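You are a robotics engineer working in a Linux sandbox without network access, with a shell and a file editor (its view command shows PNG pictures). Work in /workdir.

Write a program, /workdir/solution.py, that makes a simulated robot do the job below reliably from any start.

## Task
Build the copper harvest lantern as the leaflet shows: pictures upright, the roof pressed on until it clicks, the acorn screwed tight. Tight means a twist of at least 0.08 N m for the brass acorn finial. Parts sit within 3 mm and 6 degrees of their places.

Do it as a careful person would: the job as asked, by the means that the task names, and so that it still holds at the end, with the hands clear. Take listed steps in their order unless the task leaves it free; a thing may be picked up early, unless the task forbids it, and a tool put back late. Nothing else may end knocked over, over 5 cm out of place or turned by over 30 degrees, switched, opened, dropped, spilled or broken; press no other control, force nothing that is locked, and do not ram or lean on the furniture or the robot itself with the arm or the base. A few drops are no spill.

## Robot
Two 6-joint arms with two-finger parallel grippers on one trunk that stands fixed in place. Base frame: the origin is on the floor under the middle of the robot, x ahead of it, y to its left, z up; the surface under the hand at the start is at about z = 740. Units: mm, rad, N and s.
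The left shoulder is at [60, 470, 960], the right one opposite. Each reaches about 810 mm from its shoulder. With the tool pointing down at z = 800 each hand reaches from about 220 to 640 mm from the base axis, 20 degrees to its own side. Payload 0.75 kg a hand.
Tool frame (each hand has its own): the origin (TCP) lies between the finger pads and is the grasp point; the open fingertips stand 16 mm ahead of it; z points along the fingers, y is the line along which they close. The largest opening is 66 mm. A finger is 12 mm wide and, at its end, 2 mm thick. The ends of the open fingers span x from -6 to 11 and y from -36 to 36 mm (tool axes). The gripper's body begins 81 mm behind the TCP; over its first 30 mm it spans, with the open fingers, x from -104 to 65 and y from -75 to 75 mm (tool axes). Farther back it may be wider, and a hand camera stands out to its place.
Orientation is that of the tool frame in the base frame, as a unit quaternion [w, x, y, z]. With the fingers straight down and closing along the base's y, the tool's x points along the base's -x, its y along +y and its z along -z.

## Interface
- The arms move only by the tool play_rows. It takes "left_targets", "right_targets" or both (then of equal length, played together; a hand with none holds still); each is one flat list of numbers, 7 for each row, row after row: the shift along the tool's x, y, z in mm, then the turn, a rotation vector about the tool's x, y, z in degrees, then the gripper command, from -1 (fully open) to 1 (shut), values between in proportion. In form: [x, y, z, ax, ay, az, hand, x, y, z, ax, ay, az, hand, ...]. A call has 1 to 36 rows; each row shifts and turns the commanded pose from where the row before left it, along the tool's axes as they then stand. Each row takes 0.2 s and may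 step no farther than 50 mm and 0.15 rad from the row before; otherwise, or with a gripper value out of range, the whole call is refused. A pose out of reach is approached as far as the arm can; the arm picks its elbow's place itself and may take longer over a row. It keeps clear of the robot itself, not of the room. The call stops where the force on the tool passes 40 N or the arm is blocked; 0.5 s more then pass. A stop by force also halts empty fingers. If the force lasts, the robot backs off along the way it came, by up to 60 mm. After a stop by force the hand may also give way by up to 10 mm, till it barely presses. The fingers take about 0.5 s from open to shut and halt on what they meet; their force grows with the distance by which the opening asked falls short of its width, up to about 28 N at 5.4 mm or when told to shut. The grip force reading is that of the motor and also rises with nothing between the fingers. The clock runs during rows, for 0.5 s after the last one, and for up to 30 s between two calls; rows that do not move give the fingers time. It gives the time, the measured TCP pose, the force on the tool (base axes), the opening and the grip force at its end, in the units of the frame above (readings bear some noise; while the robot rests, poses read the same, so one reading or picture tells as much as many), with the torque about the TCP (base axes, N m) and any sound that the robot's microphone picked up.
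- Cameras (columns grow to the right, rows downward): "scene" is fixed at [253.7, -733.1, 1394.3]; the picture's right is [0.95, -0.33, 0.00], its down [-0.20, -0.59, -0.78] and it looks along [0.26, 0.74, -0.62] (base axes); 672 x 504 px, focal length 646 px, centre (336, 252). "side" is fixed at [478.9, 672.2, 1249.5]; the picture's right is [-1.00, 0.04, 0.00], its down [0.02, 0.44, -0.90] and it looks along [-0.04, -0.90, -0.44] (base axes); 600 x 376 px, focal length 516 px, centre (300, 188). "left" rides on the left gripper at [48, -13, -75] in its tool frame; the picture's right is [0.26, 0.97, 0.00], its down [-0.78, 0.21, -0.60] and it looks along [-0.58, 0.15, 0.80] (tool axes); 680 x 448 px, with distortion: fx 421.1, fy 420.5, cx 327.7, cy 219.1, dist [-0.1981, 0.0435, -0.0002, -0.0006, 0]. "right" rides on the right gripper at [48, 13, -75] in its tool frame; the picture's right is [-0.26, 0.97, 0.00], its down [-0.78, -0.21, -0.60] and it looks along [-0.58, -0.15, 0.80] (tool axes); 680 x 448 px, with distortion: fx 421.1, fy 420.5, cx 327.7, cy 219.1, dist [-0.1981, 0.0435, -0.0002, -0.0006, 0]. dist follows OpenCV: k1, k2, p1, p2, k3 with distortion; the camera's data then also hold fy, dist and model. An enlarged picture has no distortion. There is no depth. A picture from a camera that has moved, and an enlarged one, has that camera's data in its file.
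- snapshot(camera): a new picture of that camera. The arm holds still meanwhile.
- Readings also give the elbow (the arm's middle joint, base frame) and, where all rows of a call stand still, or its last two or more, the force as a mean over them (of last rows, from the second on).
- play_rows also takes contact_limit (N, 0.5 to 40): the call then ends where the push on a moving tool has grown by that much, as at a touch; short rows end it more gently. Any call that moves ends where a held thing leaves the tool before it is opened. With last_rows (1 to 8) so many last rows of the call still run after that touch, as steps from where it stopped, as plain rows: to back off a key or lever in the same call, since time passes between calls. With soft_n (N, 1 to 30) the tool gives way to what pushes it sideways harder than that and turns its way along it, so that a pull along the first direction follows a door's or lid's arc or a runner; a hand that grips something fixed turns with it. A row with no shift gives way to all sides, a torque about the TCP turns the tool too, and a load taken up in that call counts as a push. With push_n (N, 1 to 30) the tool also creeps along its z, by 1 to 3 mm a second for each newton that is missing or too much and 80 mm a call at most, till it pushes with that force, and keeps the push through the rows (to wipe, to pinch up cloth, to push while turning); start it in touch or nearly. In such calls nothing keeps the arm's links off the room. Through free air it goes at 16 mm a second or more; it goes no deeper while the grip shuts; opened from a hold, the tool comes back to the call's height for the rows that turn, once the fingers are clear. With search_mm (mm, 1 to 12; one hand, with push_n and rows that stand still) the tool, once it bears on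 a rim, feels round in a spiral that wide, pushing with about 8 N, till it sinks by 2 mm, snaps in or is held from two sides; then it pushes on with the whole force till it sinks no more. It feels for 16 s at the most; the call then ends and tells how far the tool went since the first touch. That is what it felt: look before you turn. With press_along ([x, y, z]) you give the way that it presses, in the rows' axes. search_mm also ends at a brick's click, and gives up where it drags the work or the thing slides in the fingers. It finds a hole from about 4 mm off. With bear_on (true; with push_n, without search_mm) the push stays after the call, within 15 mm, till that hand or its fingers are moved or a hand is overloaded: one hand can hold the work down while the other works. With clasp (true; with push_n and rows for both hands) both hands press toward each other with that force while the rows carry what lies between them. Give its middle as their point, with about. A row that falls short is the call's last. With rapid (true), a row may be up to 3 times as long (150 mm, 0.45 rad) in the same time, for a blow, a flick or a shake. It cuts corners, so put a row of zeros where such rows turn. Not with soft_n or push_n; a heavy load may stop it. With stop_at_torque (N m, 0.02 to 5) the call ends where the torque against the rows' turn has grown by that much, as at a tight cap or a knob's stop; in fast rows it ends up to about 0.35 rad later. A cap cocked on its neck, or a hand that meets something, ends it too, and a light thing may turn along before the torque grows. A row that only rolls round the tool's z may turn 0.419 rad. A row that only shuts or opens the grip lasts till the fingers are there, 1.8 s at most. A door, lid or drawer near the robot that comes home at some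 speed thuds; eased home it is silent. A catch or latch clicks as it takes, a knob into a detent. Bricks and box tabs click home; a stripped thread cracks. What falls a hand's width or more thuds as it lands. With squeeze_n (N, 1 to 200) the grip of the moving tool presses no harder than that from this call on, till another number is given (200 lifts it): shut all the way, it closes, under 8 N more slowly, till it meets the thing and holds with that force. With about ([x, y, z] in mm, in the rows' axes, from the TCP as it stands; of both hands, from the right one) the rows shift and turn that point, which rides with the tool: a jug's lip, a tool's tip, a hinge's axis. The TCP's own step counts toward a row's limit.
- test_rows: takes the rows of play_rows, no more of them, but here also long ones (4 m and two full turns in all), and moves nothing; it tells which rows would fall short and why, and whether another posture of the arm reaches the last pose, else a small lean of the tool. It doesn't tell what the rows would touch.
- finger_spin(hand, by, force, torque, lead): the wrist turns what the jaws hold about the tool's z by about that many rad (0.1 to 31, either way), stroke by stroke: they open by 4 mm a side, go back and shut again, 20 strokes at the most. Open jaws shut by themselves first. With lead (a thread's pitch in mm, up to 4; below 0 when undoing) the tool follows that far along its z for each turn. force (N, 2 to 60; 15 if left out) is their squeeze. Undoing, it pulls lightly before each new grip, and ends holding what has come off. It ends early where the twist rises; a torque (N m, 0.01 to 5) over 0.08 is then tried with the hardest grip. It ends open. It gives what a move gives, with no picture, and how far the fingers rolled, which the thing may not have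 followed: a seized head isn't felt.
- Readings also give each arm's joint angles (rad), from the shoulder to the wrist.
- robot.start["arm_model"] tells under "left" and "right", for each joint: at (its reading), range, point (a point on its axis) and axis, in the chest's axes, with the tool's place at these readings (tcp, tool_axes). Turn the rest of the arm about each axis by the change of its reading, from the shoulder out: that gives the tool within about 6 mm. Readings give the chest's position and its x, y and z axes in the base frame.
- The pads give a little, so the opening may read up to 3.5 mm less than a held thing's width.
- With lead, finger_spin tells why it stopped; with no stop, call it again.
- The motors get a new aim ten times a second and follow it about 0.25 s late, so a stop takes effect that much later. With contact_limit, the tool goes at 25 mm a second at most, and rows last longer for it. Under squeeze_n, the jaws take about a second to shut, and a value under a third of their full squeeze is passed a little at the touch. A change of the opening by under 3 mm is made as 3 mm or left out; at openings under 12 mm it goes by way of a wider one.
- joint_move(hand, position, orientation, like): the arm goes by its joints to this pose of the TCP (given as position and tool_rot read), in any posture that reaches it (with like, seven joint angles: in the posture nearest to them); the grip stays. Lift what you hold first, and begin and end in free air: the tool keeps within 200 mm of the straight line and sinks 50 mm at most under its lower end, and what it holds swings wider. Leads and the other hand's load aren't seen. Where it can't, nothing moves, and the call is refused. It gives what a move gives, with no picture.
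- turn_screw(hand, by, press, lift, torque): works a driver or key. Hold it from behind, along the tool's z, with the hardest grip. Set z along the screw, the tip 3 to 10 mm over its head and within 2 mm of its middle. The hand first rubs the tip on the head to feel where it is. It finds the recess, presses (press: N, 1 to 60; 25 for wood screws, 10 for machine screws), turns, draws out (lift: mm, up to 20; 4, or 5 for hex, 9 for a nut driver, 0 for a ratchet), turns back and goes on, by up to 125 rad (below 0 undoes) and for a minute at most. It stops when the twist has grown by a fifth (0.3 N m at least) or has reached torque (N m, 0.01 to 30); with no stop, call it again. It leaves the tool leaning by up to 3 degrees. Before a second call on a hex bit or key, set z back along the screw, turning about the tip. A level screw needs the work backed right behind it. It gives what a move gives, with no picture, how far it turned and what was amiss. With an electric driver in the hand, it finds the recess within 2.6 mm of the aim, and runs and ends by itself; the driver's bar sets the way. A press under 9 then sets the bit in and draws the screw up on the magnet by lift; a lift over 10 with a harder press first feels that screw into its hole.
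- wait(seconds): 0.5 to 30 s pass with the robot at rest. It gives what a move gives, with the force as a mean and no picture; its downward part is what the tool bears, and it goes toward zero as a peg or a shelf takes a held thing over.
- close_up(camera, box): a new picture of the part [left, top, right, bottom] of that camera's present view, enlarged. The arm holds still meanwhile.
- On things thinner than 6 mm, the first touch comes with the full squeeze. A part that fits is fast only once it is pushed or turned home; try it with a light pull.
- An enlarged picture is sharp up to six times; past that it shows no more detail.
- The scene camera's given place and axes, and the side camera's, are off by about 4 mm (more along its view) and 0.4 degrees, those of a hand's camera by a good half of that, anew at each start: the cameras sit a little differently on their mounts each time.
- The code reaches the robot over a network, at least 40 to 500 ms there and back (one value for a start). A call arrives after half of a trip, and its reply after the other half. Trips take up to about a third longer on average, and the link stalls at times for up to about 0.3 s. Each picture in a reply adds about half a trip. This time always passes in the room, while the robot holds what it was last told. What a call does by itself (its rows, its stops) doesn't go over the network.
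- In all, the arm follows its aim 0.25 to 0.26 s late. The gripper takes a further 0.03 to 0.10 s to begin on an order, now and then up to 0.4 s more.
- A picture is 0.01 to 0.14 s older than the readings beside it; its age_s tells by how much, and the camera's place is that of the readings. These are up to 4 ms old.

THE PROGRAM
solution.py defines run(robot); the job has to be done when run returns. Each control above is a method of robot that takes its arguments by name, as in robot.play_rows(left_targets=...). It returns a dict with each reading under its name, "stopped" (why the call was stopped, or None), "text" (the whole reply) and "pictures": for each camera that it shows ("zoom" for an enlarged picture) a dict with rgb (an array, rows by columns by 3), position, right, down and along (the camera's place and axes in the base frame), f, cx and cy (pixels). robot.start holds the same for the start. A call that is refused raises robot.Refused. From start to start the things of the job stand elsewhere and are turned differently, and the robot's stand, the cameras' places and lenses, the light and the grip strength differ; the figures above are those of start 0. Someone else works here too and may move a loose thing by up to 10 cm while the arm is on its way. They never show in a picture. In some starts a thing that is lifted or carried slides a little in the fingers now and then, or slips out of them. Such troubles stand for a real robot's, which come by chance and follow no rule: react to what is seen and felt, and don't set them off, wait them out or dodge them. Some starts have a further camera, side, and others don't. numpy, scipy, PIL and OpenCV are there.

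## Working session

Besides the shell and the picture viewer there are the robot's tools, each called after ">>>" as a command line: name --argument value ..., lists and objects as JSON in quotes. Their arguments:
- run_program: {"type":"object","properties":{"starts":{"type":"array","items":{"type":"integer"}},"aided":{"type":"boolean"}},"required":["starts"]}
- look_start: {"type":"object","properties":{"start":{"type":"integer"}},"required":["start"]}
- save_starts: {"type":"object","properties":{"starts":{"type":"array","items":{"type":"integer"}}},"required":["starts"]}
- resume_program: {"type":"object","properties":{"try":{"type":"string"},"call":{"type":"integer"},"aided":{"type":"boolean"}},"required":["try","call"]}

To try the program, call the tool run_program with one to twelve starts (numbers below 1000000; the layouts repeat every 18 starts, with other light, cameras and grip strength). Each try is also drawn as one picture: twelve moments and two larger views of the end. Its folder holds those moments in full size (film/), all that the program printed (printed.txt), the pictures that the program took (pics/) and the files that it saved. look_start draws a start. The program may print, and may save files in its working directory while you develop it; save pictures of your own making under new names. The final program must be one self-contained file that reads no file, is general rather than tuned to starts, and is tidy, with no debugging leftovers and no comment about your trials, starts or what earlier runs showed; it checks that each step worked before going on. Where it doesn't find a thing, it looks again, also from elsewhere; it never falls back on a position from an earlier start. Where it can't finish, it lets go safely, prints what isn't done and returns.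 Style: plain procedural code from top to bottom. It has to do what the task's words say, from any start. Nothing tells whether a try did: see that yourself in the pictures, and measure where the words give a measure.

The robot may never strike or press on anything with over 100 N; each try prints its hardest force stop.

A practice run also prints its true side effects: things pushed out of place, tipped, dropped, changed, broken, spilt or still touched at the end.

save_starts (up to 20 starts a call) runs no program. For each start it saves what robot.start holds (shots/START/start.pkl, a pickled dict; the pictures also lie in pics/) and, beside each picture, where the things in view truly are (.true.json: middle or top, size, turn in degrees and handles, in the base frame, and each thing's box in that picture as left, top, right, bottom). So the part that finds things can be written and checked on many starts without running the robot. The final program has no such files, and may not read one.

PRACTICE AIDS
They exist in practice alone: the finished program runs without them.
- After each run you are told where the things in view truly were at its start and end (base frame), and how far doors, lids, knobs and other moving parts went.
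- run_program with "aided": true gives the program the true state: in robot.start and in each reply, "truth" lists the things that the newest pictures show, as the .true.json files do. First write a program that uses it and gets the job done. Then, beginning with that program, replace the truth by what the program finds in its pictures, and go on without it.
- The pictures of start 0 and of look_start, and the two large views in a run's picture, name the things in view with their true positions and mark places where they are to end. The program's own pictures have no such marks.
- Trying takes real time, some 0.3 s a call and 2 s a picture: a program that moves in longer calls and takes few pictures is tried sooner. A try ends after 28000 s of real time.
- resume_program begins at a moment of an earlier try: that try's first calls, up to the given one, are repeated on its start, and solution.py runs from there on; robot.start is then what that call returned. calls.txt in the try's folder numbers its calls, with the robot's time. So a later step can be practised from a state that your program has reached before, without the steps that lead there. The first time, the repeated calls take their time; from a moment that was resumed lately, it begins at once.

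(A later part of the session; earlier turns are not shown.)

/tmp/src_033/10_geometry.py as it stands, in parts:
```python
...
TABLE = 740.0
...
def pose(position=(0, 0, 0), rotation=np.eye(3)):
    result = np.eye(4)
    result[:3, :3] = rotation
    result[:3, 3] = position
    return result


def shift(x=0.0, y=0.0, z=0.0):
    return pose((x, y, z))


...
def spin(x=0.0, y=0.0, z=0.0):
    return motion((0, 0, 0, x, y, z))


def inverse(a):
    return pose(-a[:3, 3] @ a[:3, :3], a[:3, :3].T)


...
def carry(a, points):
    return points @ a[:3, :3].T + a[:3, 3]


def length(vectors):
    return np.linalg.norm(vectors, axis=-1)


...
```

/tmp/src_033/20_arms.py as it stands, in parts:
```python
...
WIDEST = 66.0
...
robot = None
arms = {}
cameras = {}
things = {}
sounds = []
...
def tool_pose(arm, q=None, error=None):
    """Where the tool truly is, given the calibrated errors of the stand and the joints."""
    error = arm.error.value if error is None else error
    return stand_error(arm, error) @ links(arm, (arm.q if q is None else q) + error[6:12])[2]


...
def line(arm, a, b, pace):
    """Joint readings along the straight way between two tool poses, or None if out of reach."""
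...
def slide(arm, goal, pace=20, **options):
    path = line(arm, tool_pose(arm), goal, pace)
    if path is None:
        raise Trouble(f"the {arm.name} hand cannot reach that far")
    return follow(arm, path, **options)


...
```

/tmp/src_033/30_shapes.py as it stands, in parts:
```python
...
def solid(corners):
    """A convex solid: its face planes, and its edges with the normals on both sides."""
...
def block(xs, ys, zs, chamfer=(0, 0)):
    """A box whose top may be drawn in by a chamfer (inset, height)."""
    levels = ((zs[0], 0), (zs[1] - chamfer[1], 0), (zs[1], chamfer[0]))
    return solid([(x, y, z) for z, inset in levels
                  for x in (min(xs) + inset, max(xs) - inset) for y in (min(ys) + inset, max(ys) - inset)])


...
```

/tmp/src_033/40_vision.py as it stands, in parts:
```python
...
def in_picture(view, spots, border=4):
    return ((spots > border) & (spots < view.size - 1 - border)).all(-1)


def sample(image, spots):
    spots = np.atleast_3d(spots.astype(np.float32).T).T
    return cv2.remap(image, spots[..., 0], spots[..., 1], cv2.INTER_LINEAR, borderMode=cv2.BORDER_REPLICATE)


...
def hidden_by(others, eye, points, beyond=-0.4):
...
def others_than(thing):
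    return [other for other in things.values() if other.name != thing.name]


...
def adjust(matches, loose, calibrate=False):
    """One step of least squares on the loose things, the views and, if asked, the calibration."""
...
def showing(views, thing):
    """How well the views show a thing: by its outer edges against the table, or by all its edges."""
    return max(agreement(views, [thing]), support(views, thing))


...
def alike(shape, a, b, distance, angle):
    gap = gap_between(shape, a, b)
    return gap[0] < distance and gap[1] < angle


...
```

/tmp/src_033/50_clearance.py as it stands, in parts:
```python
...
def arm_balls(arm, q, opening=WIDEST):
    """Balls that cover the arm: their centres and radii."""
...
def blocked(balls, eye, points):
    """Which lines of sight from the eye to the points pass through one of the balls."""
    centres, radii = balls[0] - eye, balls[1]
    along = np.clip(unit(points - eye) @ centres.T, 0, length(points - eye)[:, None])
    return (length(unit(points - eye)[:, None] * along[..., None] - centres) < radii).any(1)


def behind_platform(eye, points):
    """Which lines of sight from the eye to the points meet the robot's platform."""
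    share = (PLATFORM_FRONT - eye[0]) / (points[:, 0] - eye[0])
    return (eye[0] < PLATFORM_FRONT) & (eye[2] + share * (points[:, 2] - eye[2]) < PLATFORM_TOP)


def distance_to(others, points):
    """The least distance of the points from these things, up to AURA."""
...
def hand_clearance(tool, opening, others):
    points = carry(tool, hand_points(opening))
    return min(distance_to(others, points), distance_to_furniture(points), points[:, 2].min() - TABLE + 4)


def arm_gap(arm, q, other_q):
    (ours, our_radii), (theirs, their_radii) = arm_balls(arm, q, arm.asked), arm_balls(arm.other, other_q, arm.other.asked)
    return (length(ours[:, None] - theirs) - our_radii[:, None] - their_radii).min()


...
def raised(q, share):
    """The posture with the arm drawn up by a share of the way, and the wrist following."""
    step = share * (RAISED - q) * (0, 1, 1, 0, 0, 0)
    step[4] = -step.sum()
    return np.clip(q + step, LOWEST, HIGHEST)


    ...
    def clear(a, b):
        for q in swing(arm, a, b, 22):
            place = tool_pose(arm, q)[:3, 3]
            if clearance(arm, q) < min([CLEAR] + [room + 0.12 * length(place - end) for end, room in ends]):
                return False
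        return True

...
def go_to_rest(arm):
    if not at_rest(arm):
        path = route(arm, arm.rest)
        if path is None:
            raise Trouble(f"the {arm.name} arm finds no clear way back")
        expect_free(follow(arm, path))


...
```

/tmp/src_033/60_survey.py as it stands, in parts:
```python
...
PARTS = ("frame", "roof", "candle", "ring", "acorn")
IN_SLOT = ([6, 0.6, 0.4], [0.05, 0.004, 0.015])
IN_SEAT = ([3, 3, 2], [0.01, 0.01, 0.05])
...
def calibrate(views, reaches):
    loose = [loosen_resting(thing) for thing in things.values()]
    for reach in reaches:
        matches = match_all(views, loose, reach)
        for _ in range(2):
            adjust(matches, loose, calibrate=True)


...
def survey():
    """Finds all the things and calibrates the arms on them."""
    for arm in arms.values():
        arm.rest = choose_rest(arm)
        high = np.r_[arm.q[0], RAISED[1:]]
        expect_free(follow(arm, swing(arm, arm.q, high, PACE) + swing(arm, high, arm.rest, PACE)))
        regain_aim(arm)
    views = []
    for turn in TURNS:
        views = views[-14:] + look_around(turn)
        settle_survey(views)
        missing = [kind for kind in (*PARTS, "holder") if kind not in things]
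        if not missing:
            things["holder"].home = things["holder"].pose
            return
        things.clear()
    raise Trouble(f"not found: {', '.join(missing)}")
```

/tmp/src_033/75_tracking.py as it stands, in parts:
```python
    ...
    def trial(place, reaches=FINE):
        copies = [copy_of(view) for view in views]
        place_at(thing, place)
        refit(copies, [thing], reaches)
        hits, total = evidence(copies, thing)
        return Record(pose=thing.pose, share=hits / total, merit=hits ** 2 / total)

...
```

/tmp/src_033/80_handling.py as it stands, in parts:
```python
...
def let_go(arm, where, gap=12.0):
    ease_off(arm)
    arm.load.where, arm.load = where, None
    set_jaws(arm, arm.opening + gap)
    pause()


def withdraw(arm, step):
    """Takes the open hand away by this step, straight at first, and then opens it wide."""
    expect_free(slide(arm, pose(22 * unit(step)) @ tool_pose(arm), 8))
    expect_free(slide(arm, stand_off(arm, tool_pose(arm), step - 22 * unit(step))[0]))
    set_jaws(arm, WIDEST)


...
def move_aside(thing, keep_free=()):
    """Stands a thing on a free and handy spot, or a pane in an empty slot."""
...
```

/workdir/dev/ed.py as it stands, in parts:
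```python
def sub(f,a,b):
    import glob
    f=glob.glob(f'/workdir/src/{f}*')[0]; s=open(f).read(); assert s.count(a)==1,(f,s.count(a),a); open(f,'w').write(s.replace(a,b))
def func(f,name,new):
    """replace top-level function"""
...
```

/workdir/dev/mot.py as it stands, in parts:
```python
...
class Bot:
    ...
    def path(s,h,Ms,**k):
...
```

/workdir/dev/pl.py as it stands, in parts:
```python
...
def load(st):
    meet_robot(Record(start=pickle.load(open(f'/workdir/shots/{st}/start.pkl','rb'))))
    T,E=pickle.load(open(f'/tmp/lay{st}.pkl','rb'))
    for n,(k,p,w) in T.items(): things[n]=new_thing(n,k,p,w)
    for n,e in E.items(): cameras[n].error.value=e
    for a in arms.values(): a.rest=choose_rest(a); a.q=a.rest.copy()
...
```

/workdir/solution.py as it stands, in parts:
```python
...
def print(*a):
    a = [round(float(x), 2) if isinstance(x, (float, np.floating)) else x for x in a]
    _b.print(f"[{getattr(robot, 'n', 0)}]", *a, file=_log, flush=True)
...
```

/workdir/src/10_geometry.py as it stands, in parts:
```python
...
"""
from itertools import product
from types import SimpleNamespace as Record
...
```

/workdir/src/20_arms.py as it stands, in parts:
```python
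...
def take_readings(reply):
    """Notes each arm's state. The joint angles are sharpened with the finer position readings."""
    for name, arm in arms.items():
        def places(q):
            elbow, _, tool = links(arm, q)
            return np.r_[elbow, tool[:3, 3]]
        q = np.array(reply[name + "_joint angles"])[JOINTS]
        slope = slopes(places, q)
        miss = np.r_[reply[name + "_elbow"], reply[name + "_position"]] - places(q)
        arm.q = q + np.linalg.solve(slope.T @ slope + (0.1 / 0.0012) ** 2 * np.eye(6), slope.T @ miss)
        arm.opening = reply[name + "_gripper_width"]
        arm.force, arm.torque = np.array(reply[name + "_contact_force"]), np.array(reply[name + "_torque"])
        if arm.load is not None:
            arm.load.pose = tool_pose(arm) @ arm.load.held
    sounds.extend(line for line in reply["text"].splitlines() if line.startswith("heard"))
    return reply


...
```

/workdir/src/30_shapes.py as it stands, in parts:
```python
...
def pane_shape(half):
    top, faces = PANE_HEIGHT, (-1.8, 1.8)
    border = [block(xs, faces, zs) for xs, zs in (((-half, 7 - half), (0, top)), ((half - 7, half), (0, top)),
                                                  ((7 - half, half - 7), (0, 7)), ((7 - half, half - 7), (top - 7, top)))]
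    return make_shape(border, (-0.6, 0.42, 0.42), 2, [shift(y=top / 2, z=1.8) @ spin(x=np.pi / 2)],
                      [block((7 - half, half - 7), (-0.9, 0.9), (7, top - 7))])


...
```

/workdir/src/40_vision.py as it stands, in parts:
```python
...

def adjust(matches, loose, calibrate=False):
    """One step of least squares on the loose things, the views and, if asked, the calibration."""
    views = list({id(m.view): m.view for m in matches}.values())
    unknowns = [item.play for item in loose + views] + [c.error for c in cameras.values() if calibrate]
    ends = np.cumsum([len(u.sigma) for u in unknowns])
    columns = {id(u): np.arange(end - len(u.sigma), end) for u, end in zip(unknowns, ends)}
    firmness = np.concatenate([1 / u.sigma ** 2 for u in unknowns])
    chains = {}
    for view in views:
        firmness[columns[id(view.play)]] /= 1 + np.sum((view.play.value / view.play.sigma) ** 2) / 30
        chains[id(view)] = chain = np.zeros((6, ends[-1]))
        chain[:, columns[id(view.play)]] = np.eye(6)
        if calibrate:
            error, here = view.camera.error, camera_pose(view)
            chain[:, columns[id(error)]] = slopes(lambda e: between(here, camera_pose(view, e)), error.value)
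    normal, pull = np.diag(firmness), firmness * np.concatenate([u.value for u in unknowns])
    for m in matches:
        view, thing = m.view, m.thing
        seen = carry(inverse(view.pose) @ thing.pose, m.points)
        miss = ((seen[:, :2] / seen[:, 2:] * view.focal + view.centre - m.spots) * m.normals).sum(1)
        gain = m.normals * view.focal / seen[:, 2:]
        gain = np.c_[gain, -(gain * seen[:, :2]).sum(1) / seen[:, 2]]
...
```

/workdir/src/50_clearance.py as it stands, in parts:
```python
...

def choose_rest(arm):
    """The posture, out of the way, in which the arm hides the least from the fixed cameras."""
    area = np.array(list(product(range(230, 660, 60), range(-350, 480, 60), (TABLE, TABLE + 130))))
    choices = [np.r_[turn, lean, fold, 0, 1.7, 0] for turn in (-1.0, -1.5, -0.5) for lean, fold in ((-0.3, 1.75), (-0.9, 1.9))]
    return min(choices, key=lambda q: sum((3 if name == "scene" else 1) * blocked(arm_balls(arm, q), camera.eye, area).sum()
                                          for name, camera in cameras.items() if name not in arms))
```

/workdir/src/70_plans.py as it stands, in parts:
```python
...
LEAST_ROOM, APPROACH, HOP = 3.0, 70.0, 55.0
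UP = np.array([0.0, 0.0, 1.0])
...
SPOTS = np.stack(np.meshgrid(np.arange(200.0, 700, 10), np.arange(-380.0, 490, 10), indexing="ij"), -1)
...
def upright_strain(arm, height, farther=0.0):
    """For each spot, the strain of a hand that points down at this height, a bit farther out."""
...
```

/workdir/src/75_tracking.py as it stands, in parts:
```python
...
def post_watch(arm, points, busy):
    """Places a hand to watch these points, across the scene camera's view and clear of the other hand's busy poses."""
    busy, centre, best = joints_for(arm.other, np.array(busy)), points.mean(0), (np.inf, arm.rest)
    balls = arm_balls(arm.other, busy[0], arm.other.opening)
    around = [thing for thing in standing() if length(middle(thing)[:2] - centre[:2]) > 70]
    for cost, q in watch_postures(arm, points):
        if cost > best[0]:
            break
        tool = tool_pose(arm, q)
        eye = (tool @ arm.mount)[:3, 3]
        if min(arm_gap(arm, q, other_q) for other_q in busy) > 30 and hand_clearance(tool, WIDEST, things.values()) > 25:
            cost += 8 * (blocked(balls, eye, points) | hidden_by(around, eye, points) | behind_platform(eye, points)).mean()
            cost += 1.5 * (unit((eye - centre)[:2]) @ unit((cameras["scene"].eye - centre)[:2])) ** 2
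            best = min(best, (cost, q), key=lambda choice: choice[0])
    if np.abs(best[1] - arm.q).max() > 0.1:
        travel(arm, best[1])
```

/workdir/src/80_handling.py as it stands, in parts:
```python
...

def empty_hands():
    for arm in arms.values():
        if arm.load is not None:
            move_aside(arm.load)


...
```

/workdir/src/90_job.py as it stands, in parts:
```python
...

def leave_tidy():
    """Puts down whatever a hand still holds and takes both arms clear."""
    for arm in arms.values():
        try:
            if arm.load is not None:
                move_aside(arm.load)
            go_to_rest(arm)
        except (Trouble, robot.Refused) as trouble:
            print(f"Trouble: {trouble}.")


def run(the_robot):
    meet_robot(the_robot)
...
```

```bash
cd /workdir && cat dev/keep.py dev/hooks.py dev/ed.py dev/sum.sh
```

```text
def KEEP(views):
    ims=[]
    for v in views:
        im=(v.rgb-12).clip(0,255).astype(np.uint8).copy()
        for t in things.values():
            o=outline(v,t)
            for u,k in zip(pixels(v,carry(t.pose,o.points)),o.outer): cv2.circle(im,tuple(np.round(u*8).astype(int)),9,(0,255,0) if k else (0,255,255),-1,cv2.LINE_AA,3)
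        s=min(480/im.shape[1],400/im.shape[0]); im=cv2.resize(im,None,fx=s,fy=s,interpolation=cv2.INTER_AREA)
        ims.append(np.pad(im,((0,400-im.shape[0]),(0,480-im.shape[1]),(0,0))))
    if ims: cv2.imwrite(f"fit_{robot.n:03d}.jpg",np.hstack(ims)[...,::-1])
DEG = np.array([1, 1, 1, 57.3, 57.3, 57.3])
def TILT(T): return int(round(np.degrees(np.arccos(np.clip(-T[2,2],-1,1)))))
_notes=[]
def NOTE(s): _notes.append(s)
def NOTES(): s=' | '.join(_notes); _notes.clear(); return s
def SAVE(k): print('STEP',k,STEPS[k][0]); save_state()
def CASE(kind, views, *names):
    save_state(f'state_{robot.n:03d}.pkl'); open('cases.txt','a').write(repr((kind, robot.n, [v.n for v in views], names))+'\n')


# ---------------------------------------------------------------- development only
import pickle as _pickle, time as _time, traceback as _tb
class _Tape:
    def __init__(s, r): s.r = r; s.start = r.start; s.Refused = r.Refused; s.f = open('tape.pkl', 'wb'); s.n = 0; s.put('start', {}, r.start)
    def put(s, name, kw, reply):
        reply = dict(reply)
        if 'pictures' in reply:
            reply['pictures'] = {k: {**p, 'rgb': None} for k, p in reply['pictures'].items()}
        reply.pop('truth', None); _pickle.dump((name, {k: (len(v) if k.endswith('targets') else v) for k, v in kw.items()}, reply), s.f); s.f.flush()
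    def __getattr__(s, name):
        def call(**kw):
            s.n += 1
            try: reply = getattr(s.r, name)(**kw)
            except s.Refused as e: s.put(name, kw, {'refused': str(e)}); raise
            s.put(name, kw, reply); return reply
        return call
_run = run
import builtins as _b
_log = open('log.txt', 'a') if not os.environ.get('NOLOG') else None
def print(*a):
    a = [round(float(x), 2) if isinstance(x, (float, np.floating)) else x for x in a]
    _b.print(f"[{getattr(robot, 'n', 0)}]", *a, file=_log, flush=True)
def run(r):
    np.set_printoptions(precision=2, suppress=True, linewidth=200)
    cv2.setNumThreads(1); t = _time.process_time()
    try: _run(r if type(r).__name__ == 'Replay' else _Tape(r))
    except Exception as e: print(_tb.format_exc()); _b.print('CRASH', repr(e)[:150])
    print('cpu', round(_time.process_time() - t))
def save_state(path=None):
    import copy
    keep = [(c, c.wide) for c in cameras.values()]; shapes = [(t, t.shape) for t in things.values()]
    for c, w in keep: c.wide = Record(camera=c, given=w.given, focal=w.focal, centre=w.centre, size=w.size)
    for t, _ in shapes: t.shape = None
    _pickle.dump((arms, cameras, things), open(path or f'state_{robot.n:03d}.pkl', 'wb'))
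    for c, w in keep: c.wide = w
    for t, s in shapes: t.shape = s
def load_state(r, run, n):
    global robot
    import glob
    robot = r
    for table, saved in zip((arms, cameras, things), _pickle.load(open(glob.glob(f'/workdir/runs/{run}*/state_{n:03d}.pkl')[0], 'rb'))):
        table.clear(); table.update(saved)
    for t in things.values(): t.shape = SHAPES[t.kind]
_make_view = make_view
def make_view(name, picture):
    v = _make_view(name, picture); v.n = getattr(robot, 'n', 0); return v
def sub(f,a,b):
    import glob
    f=glob.glob(f'/workdir/src/{f}*')[0]; s=open(f).read(); assert s.count(a)==1,(f,s.count(a),a); open(f,'w').write(s.replace(a,b))
def func(f,name,new):
    """replace top-level function"""
    import glob,re
    f=glob.glob(f'/workdir/src/{f}*')[0]; s=open(f).read()
    m=re.search(rf'^def {name}\(.*?(?=^\S|\Z)',s[:],re.S|re.M)
    # body ends at the next top-level statement
    start=m.start(); rest=s[start:]; lines=rest.split('\n'); k=1
    while k<len(lines) and (not lines[k] or lines[k][0] in ' )'): k+=1
    end=start+len('\n'.join(lines[:k]))+(1 if k<len(lines) else 0)
    open(f,'w').write(s[:start]+(new.strip('\n')+'\n\n\n' if new.strip() else '')+s[end:])
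#!/bin/bash
# dev/sum.sh RUN [starts]
r=$1; shift
for d in $(ls -d /workdir/runs/${r}_start* | sort -V); do s=${d##*start}; if [ -n "$1" ] && [[ ! " $* " =~ " $s " ]]; then continue; fi
echo "== $s: $(grep -c '\] aside' $d/log.txt) aside; $(grep -E 'cpu|built|Not done' $d/log.txt | cut -d']' -f2 | cut -c1-60 | tr '\n' ' ')"
grep -E "Trouble|Giving|CRASH|Error|find again|opening" $d/log.txt | grep -v "find again frame" | sed 's/; the commanded.*//; s/a move was stopped: //' | cut -c1-140 | uniq -f1 | head -14; done
```

```bash
cd /workdir && cat > dev/lint.py <<'EOF'
import ast,sys,builtins,collections
src=open('/workdir/solution.py').read(); t=ast.parse(src)
top=set()
for n in t.body:
    if isinstance(n,(ast.FunctionDef,ast.ClassDef)): top.add(n.name)
    elif isinstance(n,(ast.Import,ast.ImportFrom)): top|={(a.asname or a.name) for a in n.names}
    elif isinstance(n,ast.Assign): top|={x.id for tg in n.targets for x in ast.walk(tg) if isinstance(x,ast.Name)}
loads=collections.Counter(x.id for x in ast.walk(t) if isinstance(x,ast.Name) and isinstance(x.ctx,ast.Load))
print('unused top:',[k for k in top if not loads[k] and k!='run'])
for f in [n for n in t.body if isinstance(n,ast.FunctionDef)]:
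    st={x.id for x in ast.walk(f) if isinstance(x,ast.Name) and isinstance(x.ctx,ast.Store)}
    st|={a.arg for x in ast.walk(f) if isinstance(x,ast.arguments) for a in x.args+x.kwonlyargs+[y for y in (x.vararg,x.kwarg) if y]}
    st|={x.name for x in ast.walk(f) if isinstance(x,ast.FunctionDef) and x is not f}|{x.name for x in ast.walk(f) if isinstance(x,ast.ExceptHandler) and x.name}
    ld={x.id for x in ast.walk(f) if isinstance(x,ast.Name) and isinstance(x.ctx,ast.Load)}
    if st-ld-{'_'}: print(f.name,'unused',st-ld-{'_'})
    if st&top: print(f.name,'shadows',st&top)
    und=ld-st-top-set(dir(builtins))
    if und: print(f.name,'UNDEFINED',und)
at=collections.Counter(x.attr for x in ast.walk(t) if isinstance(x,ast.Attribute) and isinstance(x.ctx,ast.Load))
sa={x.attr for x in ast.walk(t) if isinstance(x,ast.Attribute) and isinstance(x.ctx,ast.Store)}|{k.arg for x in ast.walk(t) if isinstance(x,ast.Call) and getattr(x.func,'id','')=='Record' for k in x.keywords if k.arg}
print('attrs never read:',[a for a in sa if not at[a]])
for i,l in enumerate(src.split('\n'),1):
    if len(l)>120: print(i,len(l),l.strip())
EOF
python3 dev/lint.py
```

```text
unused top: []
take_readings shadows {'line'}
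meet_robot shadows {'robot'}
adjust shadows {'calibrate'}
attrs never read: ['force']
446 122 ((7 - half, half - 7), (0, 7)), ((7 - half, half - 7), (top - 7, top)))]
671 128 found.offsets = steps[2:-2][best] + np.clip((before - after) / np.minimum(2 * (before + after) - 4 * top, -1e-9), -0.5, 0.5)
715 126 weight = m.weight * m.strength / (1 + (miss / max(1.5 * noise, 0.4 * m.reach * m.scale)) ** 2) ** 2 / (8 * noise ** 2)
818 125 for i, j in np.argwhere((score == ndimage.maximum_filter(score, 7)) & (score > -0.2 * len(body)) & (score != 0)):
845 124 clear = in_picture(view, spots) & (sample(view.robot, spots)[0] < 0.5) & ~hidden_by(others_than(thing), eye, points)
985 123 (ours, our_radii), (theirs, their_radii) = arm_balls(arm, q, arm.asked), arm_balls(arm.other, other_q, arm.other.asked)
1023 122 ways += [[raised(start, a), raised(goal, b)] for a, b in ((0.15, 0.15), (0.4, 0.15), (0.15, 0.4), (0.5, 0.5), (1, 1))]
1074 127 choices = [np.r_[turn, lean, fold, 0, 1.7, 0] for turn in (-1.0, -1.5, -0.5) for lean, fold in ((-0.3, 1.75), (-0.9, 1.9))]
1075 124 return min(choices, key=lambda q: sum((3 if name == "scene" else 1) * blocked(arm_balls(arm, q), camera.eye, area).sum()
1156 121 for name, kind, least in (("frame", "frame", 0.7), ("holder", "loaded holder", 0.52), ("roof", "roof", 0.8)):
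1254 123 along, corners = np.arctan2(thing.pose[1, 2], thing.pose[0, 2]), np.vstack([one.corners for one in thing.shape.solids])
1477 125 strains = [upright_strain(arm, 90) + np.maximum(0, 350 - length(SPOTS - arm.shoulder[:2])) / 20 for arm in arms.values()]
1479 125 costs = np.min([own + min(worst, upright_strain(arm, height)[cell]) for own, arm in zip(strains, arms.values())], axis=0)
1606 131 return alike(thing.shape, place, trial.pose, 8, 0.07) and trial.pose[2, 3] < place[2, 3] + 2.5 and showing(views, trial) > 0.44
1611 129 solids = [solid(carry(inverse(thing.pose) @ rider.pose, one.corners)) for rider in riders(thing) for one in rider.shape.bulk]
1676 121 camera = pose(centre) @ spin(z=bearing) @ spin(x=-np.pi / 2 - height) @ spin(z=np.pi + turn) @ shift(z=-distance)
1694 121 if min(arm_gap(arm, q, other_q) for other_q in busy) > 30 and hand_clearance(tool, WIDEST, things.values()) > 25:
1695 124 cost += 8 * (blocked(balls, eye, points) | hidden_by(around, eye, points) | behind_platform(eye, points)).mean()
```

```bash
cd /workdir && cat > /tmp/e.py <<'EOF'
import sys; sys.path.insert(0,'/workdir/dev')
from ed import sub, func
sub('20','''    sounds.extend(line for line in reply["text"].splitlines() if line.startswith("heard"))''','''    sounds.extend(remark for remark in reply["text"].splitlines() if remark.startswith("heard"))''')
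sub('20','''        arm.force, arm.torque = np.array(reply[name + "_contact_force"]), np.array(reply[name + "_torque"])
''','''        arm.torque = np.array(reply[name + "_torque"])
        arm.force = np.array(reply[name + "_contact_force"])  # dev
''')
sub('30','''    border = [block(xs, faces, zs) for xs, zs in (((-half, 7 - half), (0, top)), ((half - 7, half), (0, top)),
                                                  ((7 - half, half - 7), (0, 7)), ((7 - half, half - 7), (top - 7, top)))]
''','''    border = [block(xs, faces, (0, top)) for xs in ((-half, 7 - half), (half - 7, half))]
    border += [block((7 - half, half - 7), faces, zs) for zs in ((0, 7), (top - 7, top))]
''')
sub('40','def adjust(matches, loose, calibrate=False):','def adjust(matches, loose, calibrating=False):')
sub('40','cameras.values() if calibrate]','cameras.values() if calibrating]')
sub('40','        if calibrate:\n','        if calibrating:\n')
s=open('/workdir/src/60_survey.py').read().replace('calibrate=True','calibrating=True'); open('/workdir/src/60_survey.py','w').write(s)
sub('40','''    found.offsets = steps[2:-2][best] + np.clip((before - after) / np.minimum(2 * (before + after) - 4 * top, -1e-9), -0.5, 0.5)
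''','''    fraction = np.clip((before - after) / np.minimum(2 * (before + after) - 4 * top, -1e-9), -0.5, 0.5)
    found.offsets = steps[2:-2][best] + fraction
''')
sub('40','''        weight = m.weight * m.strength / (1 + (miss / max(1.5 * noise, 0.4 * m.reach * m.scale)) ** 2) ** 2 / (8 * noise ** 2)
''','''        tolerance = max(1.5 * noise, 0.4 * m.reach * m.scale)
        weight = m.weight * m.strength / (1 + (miss / tolerance) ** 2) ** 2 / (8 * noise ** 2)
''')
sub('40','''            for i, j in np.argwhere((score == ndimage.maximum_filter(score, 7)) & (score > -0.2 * len(body)) & (score != 0)):
''','''            peaks = (score == ndimage.maximum_filter(score, 7)) & (score > -0.2 * len(body)) & (score != 0)
            for i, j in np.argwhere(peaks):
''')
sub('40','''        clear = in_picture(view, spots) & (sample(view.robot, spots)[0] < 0.5) & ~hidden_by(others_than(thing), eye, points)
''','''        clear = in_picture(view, spots) & (sample(view.robot, spots)[0] < 0.5)
        clear &= ~hidden_by(others_than(thing), eye, points)
''')
sub('50','''    (ours, our_radii), (theirs, their_radii) = arm_balls(arm, q, arm.asked), arm_balls(arm.other, other_q, arm.other.asked)
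''','''    ours, our_radii = arm_balls(arm, q, arm.asked)
    theirs, their_radii = arm_balls(arm.other, other_q, arm.other.asked)
''')
sub('50','''    ways += [[raised(start, a), raised(goal, b)] for a, b in ((0.15, 0.15), (0.4, 0.15), (0.15, 0.4), (0.5, 0.5), (1, 1))]
''','''    for a, b in ((0.15, 0.15), (0.4, 0.15), (0.15, 0.4), (0.5, 0.5), (1, 1)):
        ways.append([raised(start, a), raised(goal, b)])
''')
func('50','choose_rest','''
def choose_rest(arm):
    """The posture, out of the way, in which the arm hides the least from the fixed cameras."""
    def hiding(q):
        return sum((3 if name == "scene" else 1) * blocked(arm_balls(arm, q), camera.eye, area).sum()
                   for name, camera in cameras.items() if name not in arms)

    area = np.array(list(product(range(230, 660, 60), range(-350, 480, 60), (TABLE, TABLE + 130))))
    choices = product((-1.0, -1.5, -0.5), ((-0.3, 1.75), (-0.9, 1.9)))
    return min((np.r_[turn, lean, fold, 0, 1.7, 0] for turn, (lean, fold) in choices), key=hiding)
''')
sub('60','''            for name, kind, least in (("frame", "frame", 0.7), ("holder", "loaded holder", 0.52), ("roof", "roof", 0.8)):
''','''            for name, kind, least in LANDMARKS:
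''')
sub('60','''IN_SLOT =''','''LANDMARKS = (("frame", "frame", 0.7), ("holder", "loaded holder", 0.52), ("roof", "roof", 0.8))
IN_SLOT =''')
sub('70','''    along, corners = np.arctan2(thing.pose[1, 2], thing.pose[0, 2]), np.vstack([one.corners for one in thing.shape.solids])
''','''    along = np.arctan2(thing.pose[1, 2], thing.pose[0, 2])
    corners = np.vstack([one.corners for one in thing.shape.solids])
''')
sub('70','''    strains = [upright_strain(arm, 90) + np.maximum(0, 350 - length(SPOTS - arm.shoulder[:2])) / 20 for arm in arms.values()]
    height, worst = (232, 20) if thing.kind == "acorn" else (205, 6)
    costs = np.min([own + min(worst, upright_strain(arm, height)[cell]) for own, arm in zip(strains, arms.values())], axis=0)
''','''    strains = [upright_strain(arm, 90) + np.maximum(0, 350 - length(SPOTS - arm.shoulder[:2])) / 20
               for arm in arms.values()]
    height, worst = (232, 20) if thing.kind == "acorn" else (205, 6)
    costs = np.min([own + min(worst, upright_strain(arm, height)[cell])
                    for own, arm in zip(strains, arms.values())], axis=0)
''')
sub('75','''    return alike(thing.shape, place, trial.pose, 8, 0.07) and trial.pose[2, 3] < place[2, 3] + 2.5 and showing(views, trial) > 0.44
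''','''    is_down = trial.pose[2, 3] < place[2, 3] + 2.5
    return is_down and alike(thing.shape, place, trial.pose, 8, 0.07) and showing(views, trial) > 0.44
''')
sub('75','''    solids = [solid(carry(inverse(thing.pose) @ rider.pose, one.corners)) for rider in riders(thing) for one in rider.shape.bulk]
''','''    solids = [solid(carry(inverse(thing.pose) @ rider.pose, one.corners))
              for rider in riders(thing) for one in rider.shape.bulk]
''')
sub('75','''        camera = pose(centre) @ spin(z=bearing) @ spin(x=-np.pi / 2 - height) @ spin(z=np.pi + turn) @ shift(z=-distance)
        tools.append(camera @ inverse(arm.mount))
''','''        gaze = pose(centre) @ spin(z=bearing) @ spin(x=-np.pi / 2 - height) @ spin(z=np.pi + turn)
        tools.append(gaze @ shift(z=-distance) @ inverse(arm.mount))
''')
sub('75','''        eye = (tool @ arm.mount)[:3, 3]
        if min(arm_gap(arm, q, other_q) for other_q in busy) > 30 and hand_clearance(tool, WIDEST, things.values()) > 25:
            cost += 8 * (blocked(balls, eye, points) | hidden_by(around, eye, points) | behind_platform(eye, points)).mean()
''','''        eye, gap = (tool @ arm.mount)[:3, 3], min(arm_gap(arm, q, other_q) for other_q in busy)
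        if gap > 30 and hand_clearance(tool, WIDEST, things.values()) > 25:
            unseen = blocked(balls, eye, points) | hidden_by(around, eye, points) | behind_platform(eye, points)
            cost += 8 * unseen.mean()
''')
sub('80','''def empty_hands():''','''def put_down_here(arm):
    """Lowers what a hand holds onto whatever is below it, and lets go."""
    others, skin = others_than(arm.load), carry(arm.load.pose, arm.load.shape.skin)
    drop = skin[:, 2].min() - TABLE
    drop = next((way for way in np.arange(drop) if distance_to(others, skin - way * UP) <= 0), drop)
    slide(arm, shift(z=-drop) @ tool_pose(arm), 5, free=False)
    let_go(arm, "table")
    withdraw(arm, HOP * UP)


def empty_hands():''')
func('90','leave_tidy','''
def leave_tidy():
    """Puts down whatever a hand still holds, on a free spot if it can, and takes both arms clear."""
    for arm in arms.values():
        with suppress(Trouble, robot.Refused):
            if arm.load is not None:
                move_aside(arm.load)
        with suppress(Trouble, robot.Refused):
            if arm.load is not None:
                put_down_here(arm)
            go_to_rest(arm)
''')
sub('10','from itertools import product','from contextlib import suppress\nfrom itertools import product')
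EOF
python3 /tmp/e.py && python3 dev/build.py final && python3 dev/lint.py; cat dev/sym.py | head -60
```

```text
2232 lines
unused top: []
meet_robot shadows {'robot'}
attrs never read: []
"""symbolic run of the job: python3 dev/sym.py first last [v]  (seed<18: undisturbed)"""
import sys; sys.path.insert(0,'/workdir/dev')
import rp; from st import *
G=rp.__dict__; out=[]; S=Record(low=[],n=0)
def P(*a): out.append(' '.join(str(round(float(x),2) if isinstance(x,(float,np.floating)) else x) for x in a))
nop=lambda *a,**k:None
G.update(DEG=np.ones(6),CASE=nop,KEEP=nop,NOTE=nop,NOTES=lambda:'',SAVE=nop,TILT=tilt,print=P)
class Refused(Exception): pass
def audit(arm,q):
    tool=tool_pose(arm,q); pts=carry(tool,hand_points(arm.opening)); who=sys._getframe(2)
    names=[]
    while who and len(names)<4:
        if who.f_code.co_name not in('play','follow','slide','expect_free','f_play','settle'): names.append(who.f_code.co_name)
        who=who.f_back
    for t in things.values():
        if t is arm.load or t is S.target or t.astray or (names[0] in('stroke','roll','set_jaws','screw_acorn_tight','ease_off') and t.kind=='acorn'): continue
        if 'drag' in names and (t is S.base or t in riders(S.base)): continue
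        if 'press_roof' in names and t.kind=='roof': continue
        d=distance_to([t],pts)
        if d<1: S.low.append(f"{'<'.join(names[:3])}:{t.name}")
    if distance_to_furniture(pts)<0: S.low.append(f"{'<'.join(names[:3])}:furniture")
    if arm_gap(arm,q,arm.other.q)<-5: S.low.append(f"{'<'.join(names[:3])}:arm")
def f_play(arm,aims,**o):
    S.n+=1
    for aim in aims[::2]+[aims[-1]]:
        q=read_joints(arm,aim)
        if np.abs(q-arm.q).max()>1e-4: audit(arm,q)
        arm.q=q
    arm.aim=aims[-1]
    if arm.load is None: arm.opening=arm.asked
    else: arm.load.pose=tool_pose(arm)@arm.load.held
    if 'push_n' in o: sounds.append('snap')
    return {'stopped':None}
def f_shut(arm,thing,widths):
    k=0 if S.r.random()<.6 else S.r.integers(len(widths)); arm.asked=0; arm.opening=widths[k]; return k
def free_at(t,place,gap):
    pts=carry(place,t.shape.skin); rs=riders(t)
    return distance_to([o for o in standing() if o is not t and o not in rs],pts)>gap and pts[:,0].min()>190 and pts[:,0].max()<720 and -430<place[1,3]<520
def displace(t,reach,gap,topple):
    for _ in range(200):
        a=S.r.uniform(0,6.3); d=reach*S.r.uniform(.3,1); c=middle(t)[:2]+d*np.array([np.cos(a),np.sin(a)])
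        if topple and t.kind in('candle','acorn'): place=on_table(*c,S.r.uniform(0,6.3))@[r for r in t.shape.rests if not is_upright(r)][0]
        else: place=shift(d*np.cos(a),d*np.sin(a))@t.pose
        if free_at(t,place,gap): place_at(t,place); P('DISTURB',t.name,place[:3,3].round(),place[:3,2]); return True
def f_look(arm,thing):
    S.target=thing
    if sys._getframe(1).f_code.co_name=='take_hold' and thing.where=='table' and S.moves and S.r.random()<.15:
        S.moves-=1; old=thing.pose
        if displace(thing,100,20,False): thing.astray=True; raise Trouble('(moved)')
_pick=pick_up
def f_pick(plan):
    fresh=plan.thing.where!='hand'; _pick(plan); t=plan.thing
    if fresh and S.slips and t.kind in('candle','acorn','ring','roof') and S.r.random()<.3:
        S.slips-=1; t.pose=t.taken_at; displace(t,70 if t.kind in('candle','acorn') else 15,3,True); t.taken_at=t.pose; plan.arm.opening=0; raise Trouble('(slipped)')
def f_check():
    S.checks+=1
    if S.checks==S.shove: displace(things[S.whom],100,20,False)
    if any(t.astray for t in things.values()): look_around()
    for t in things.values(): t.astray=False
_drag=drag
```

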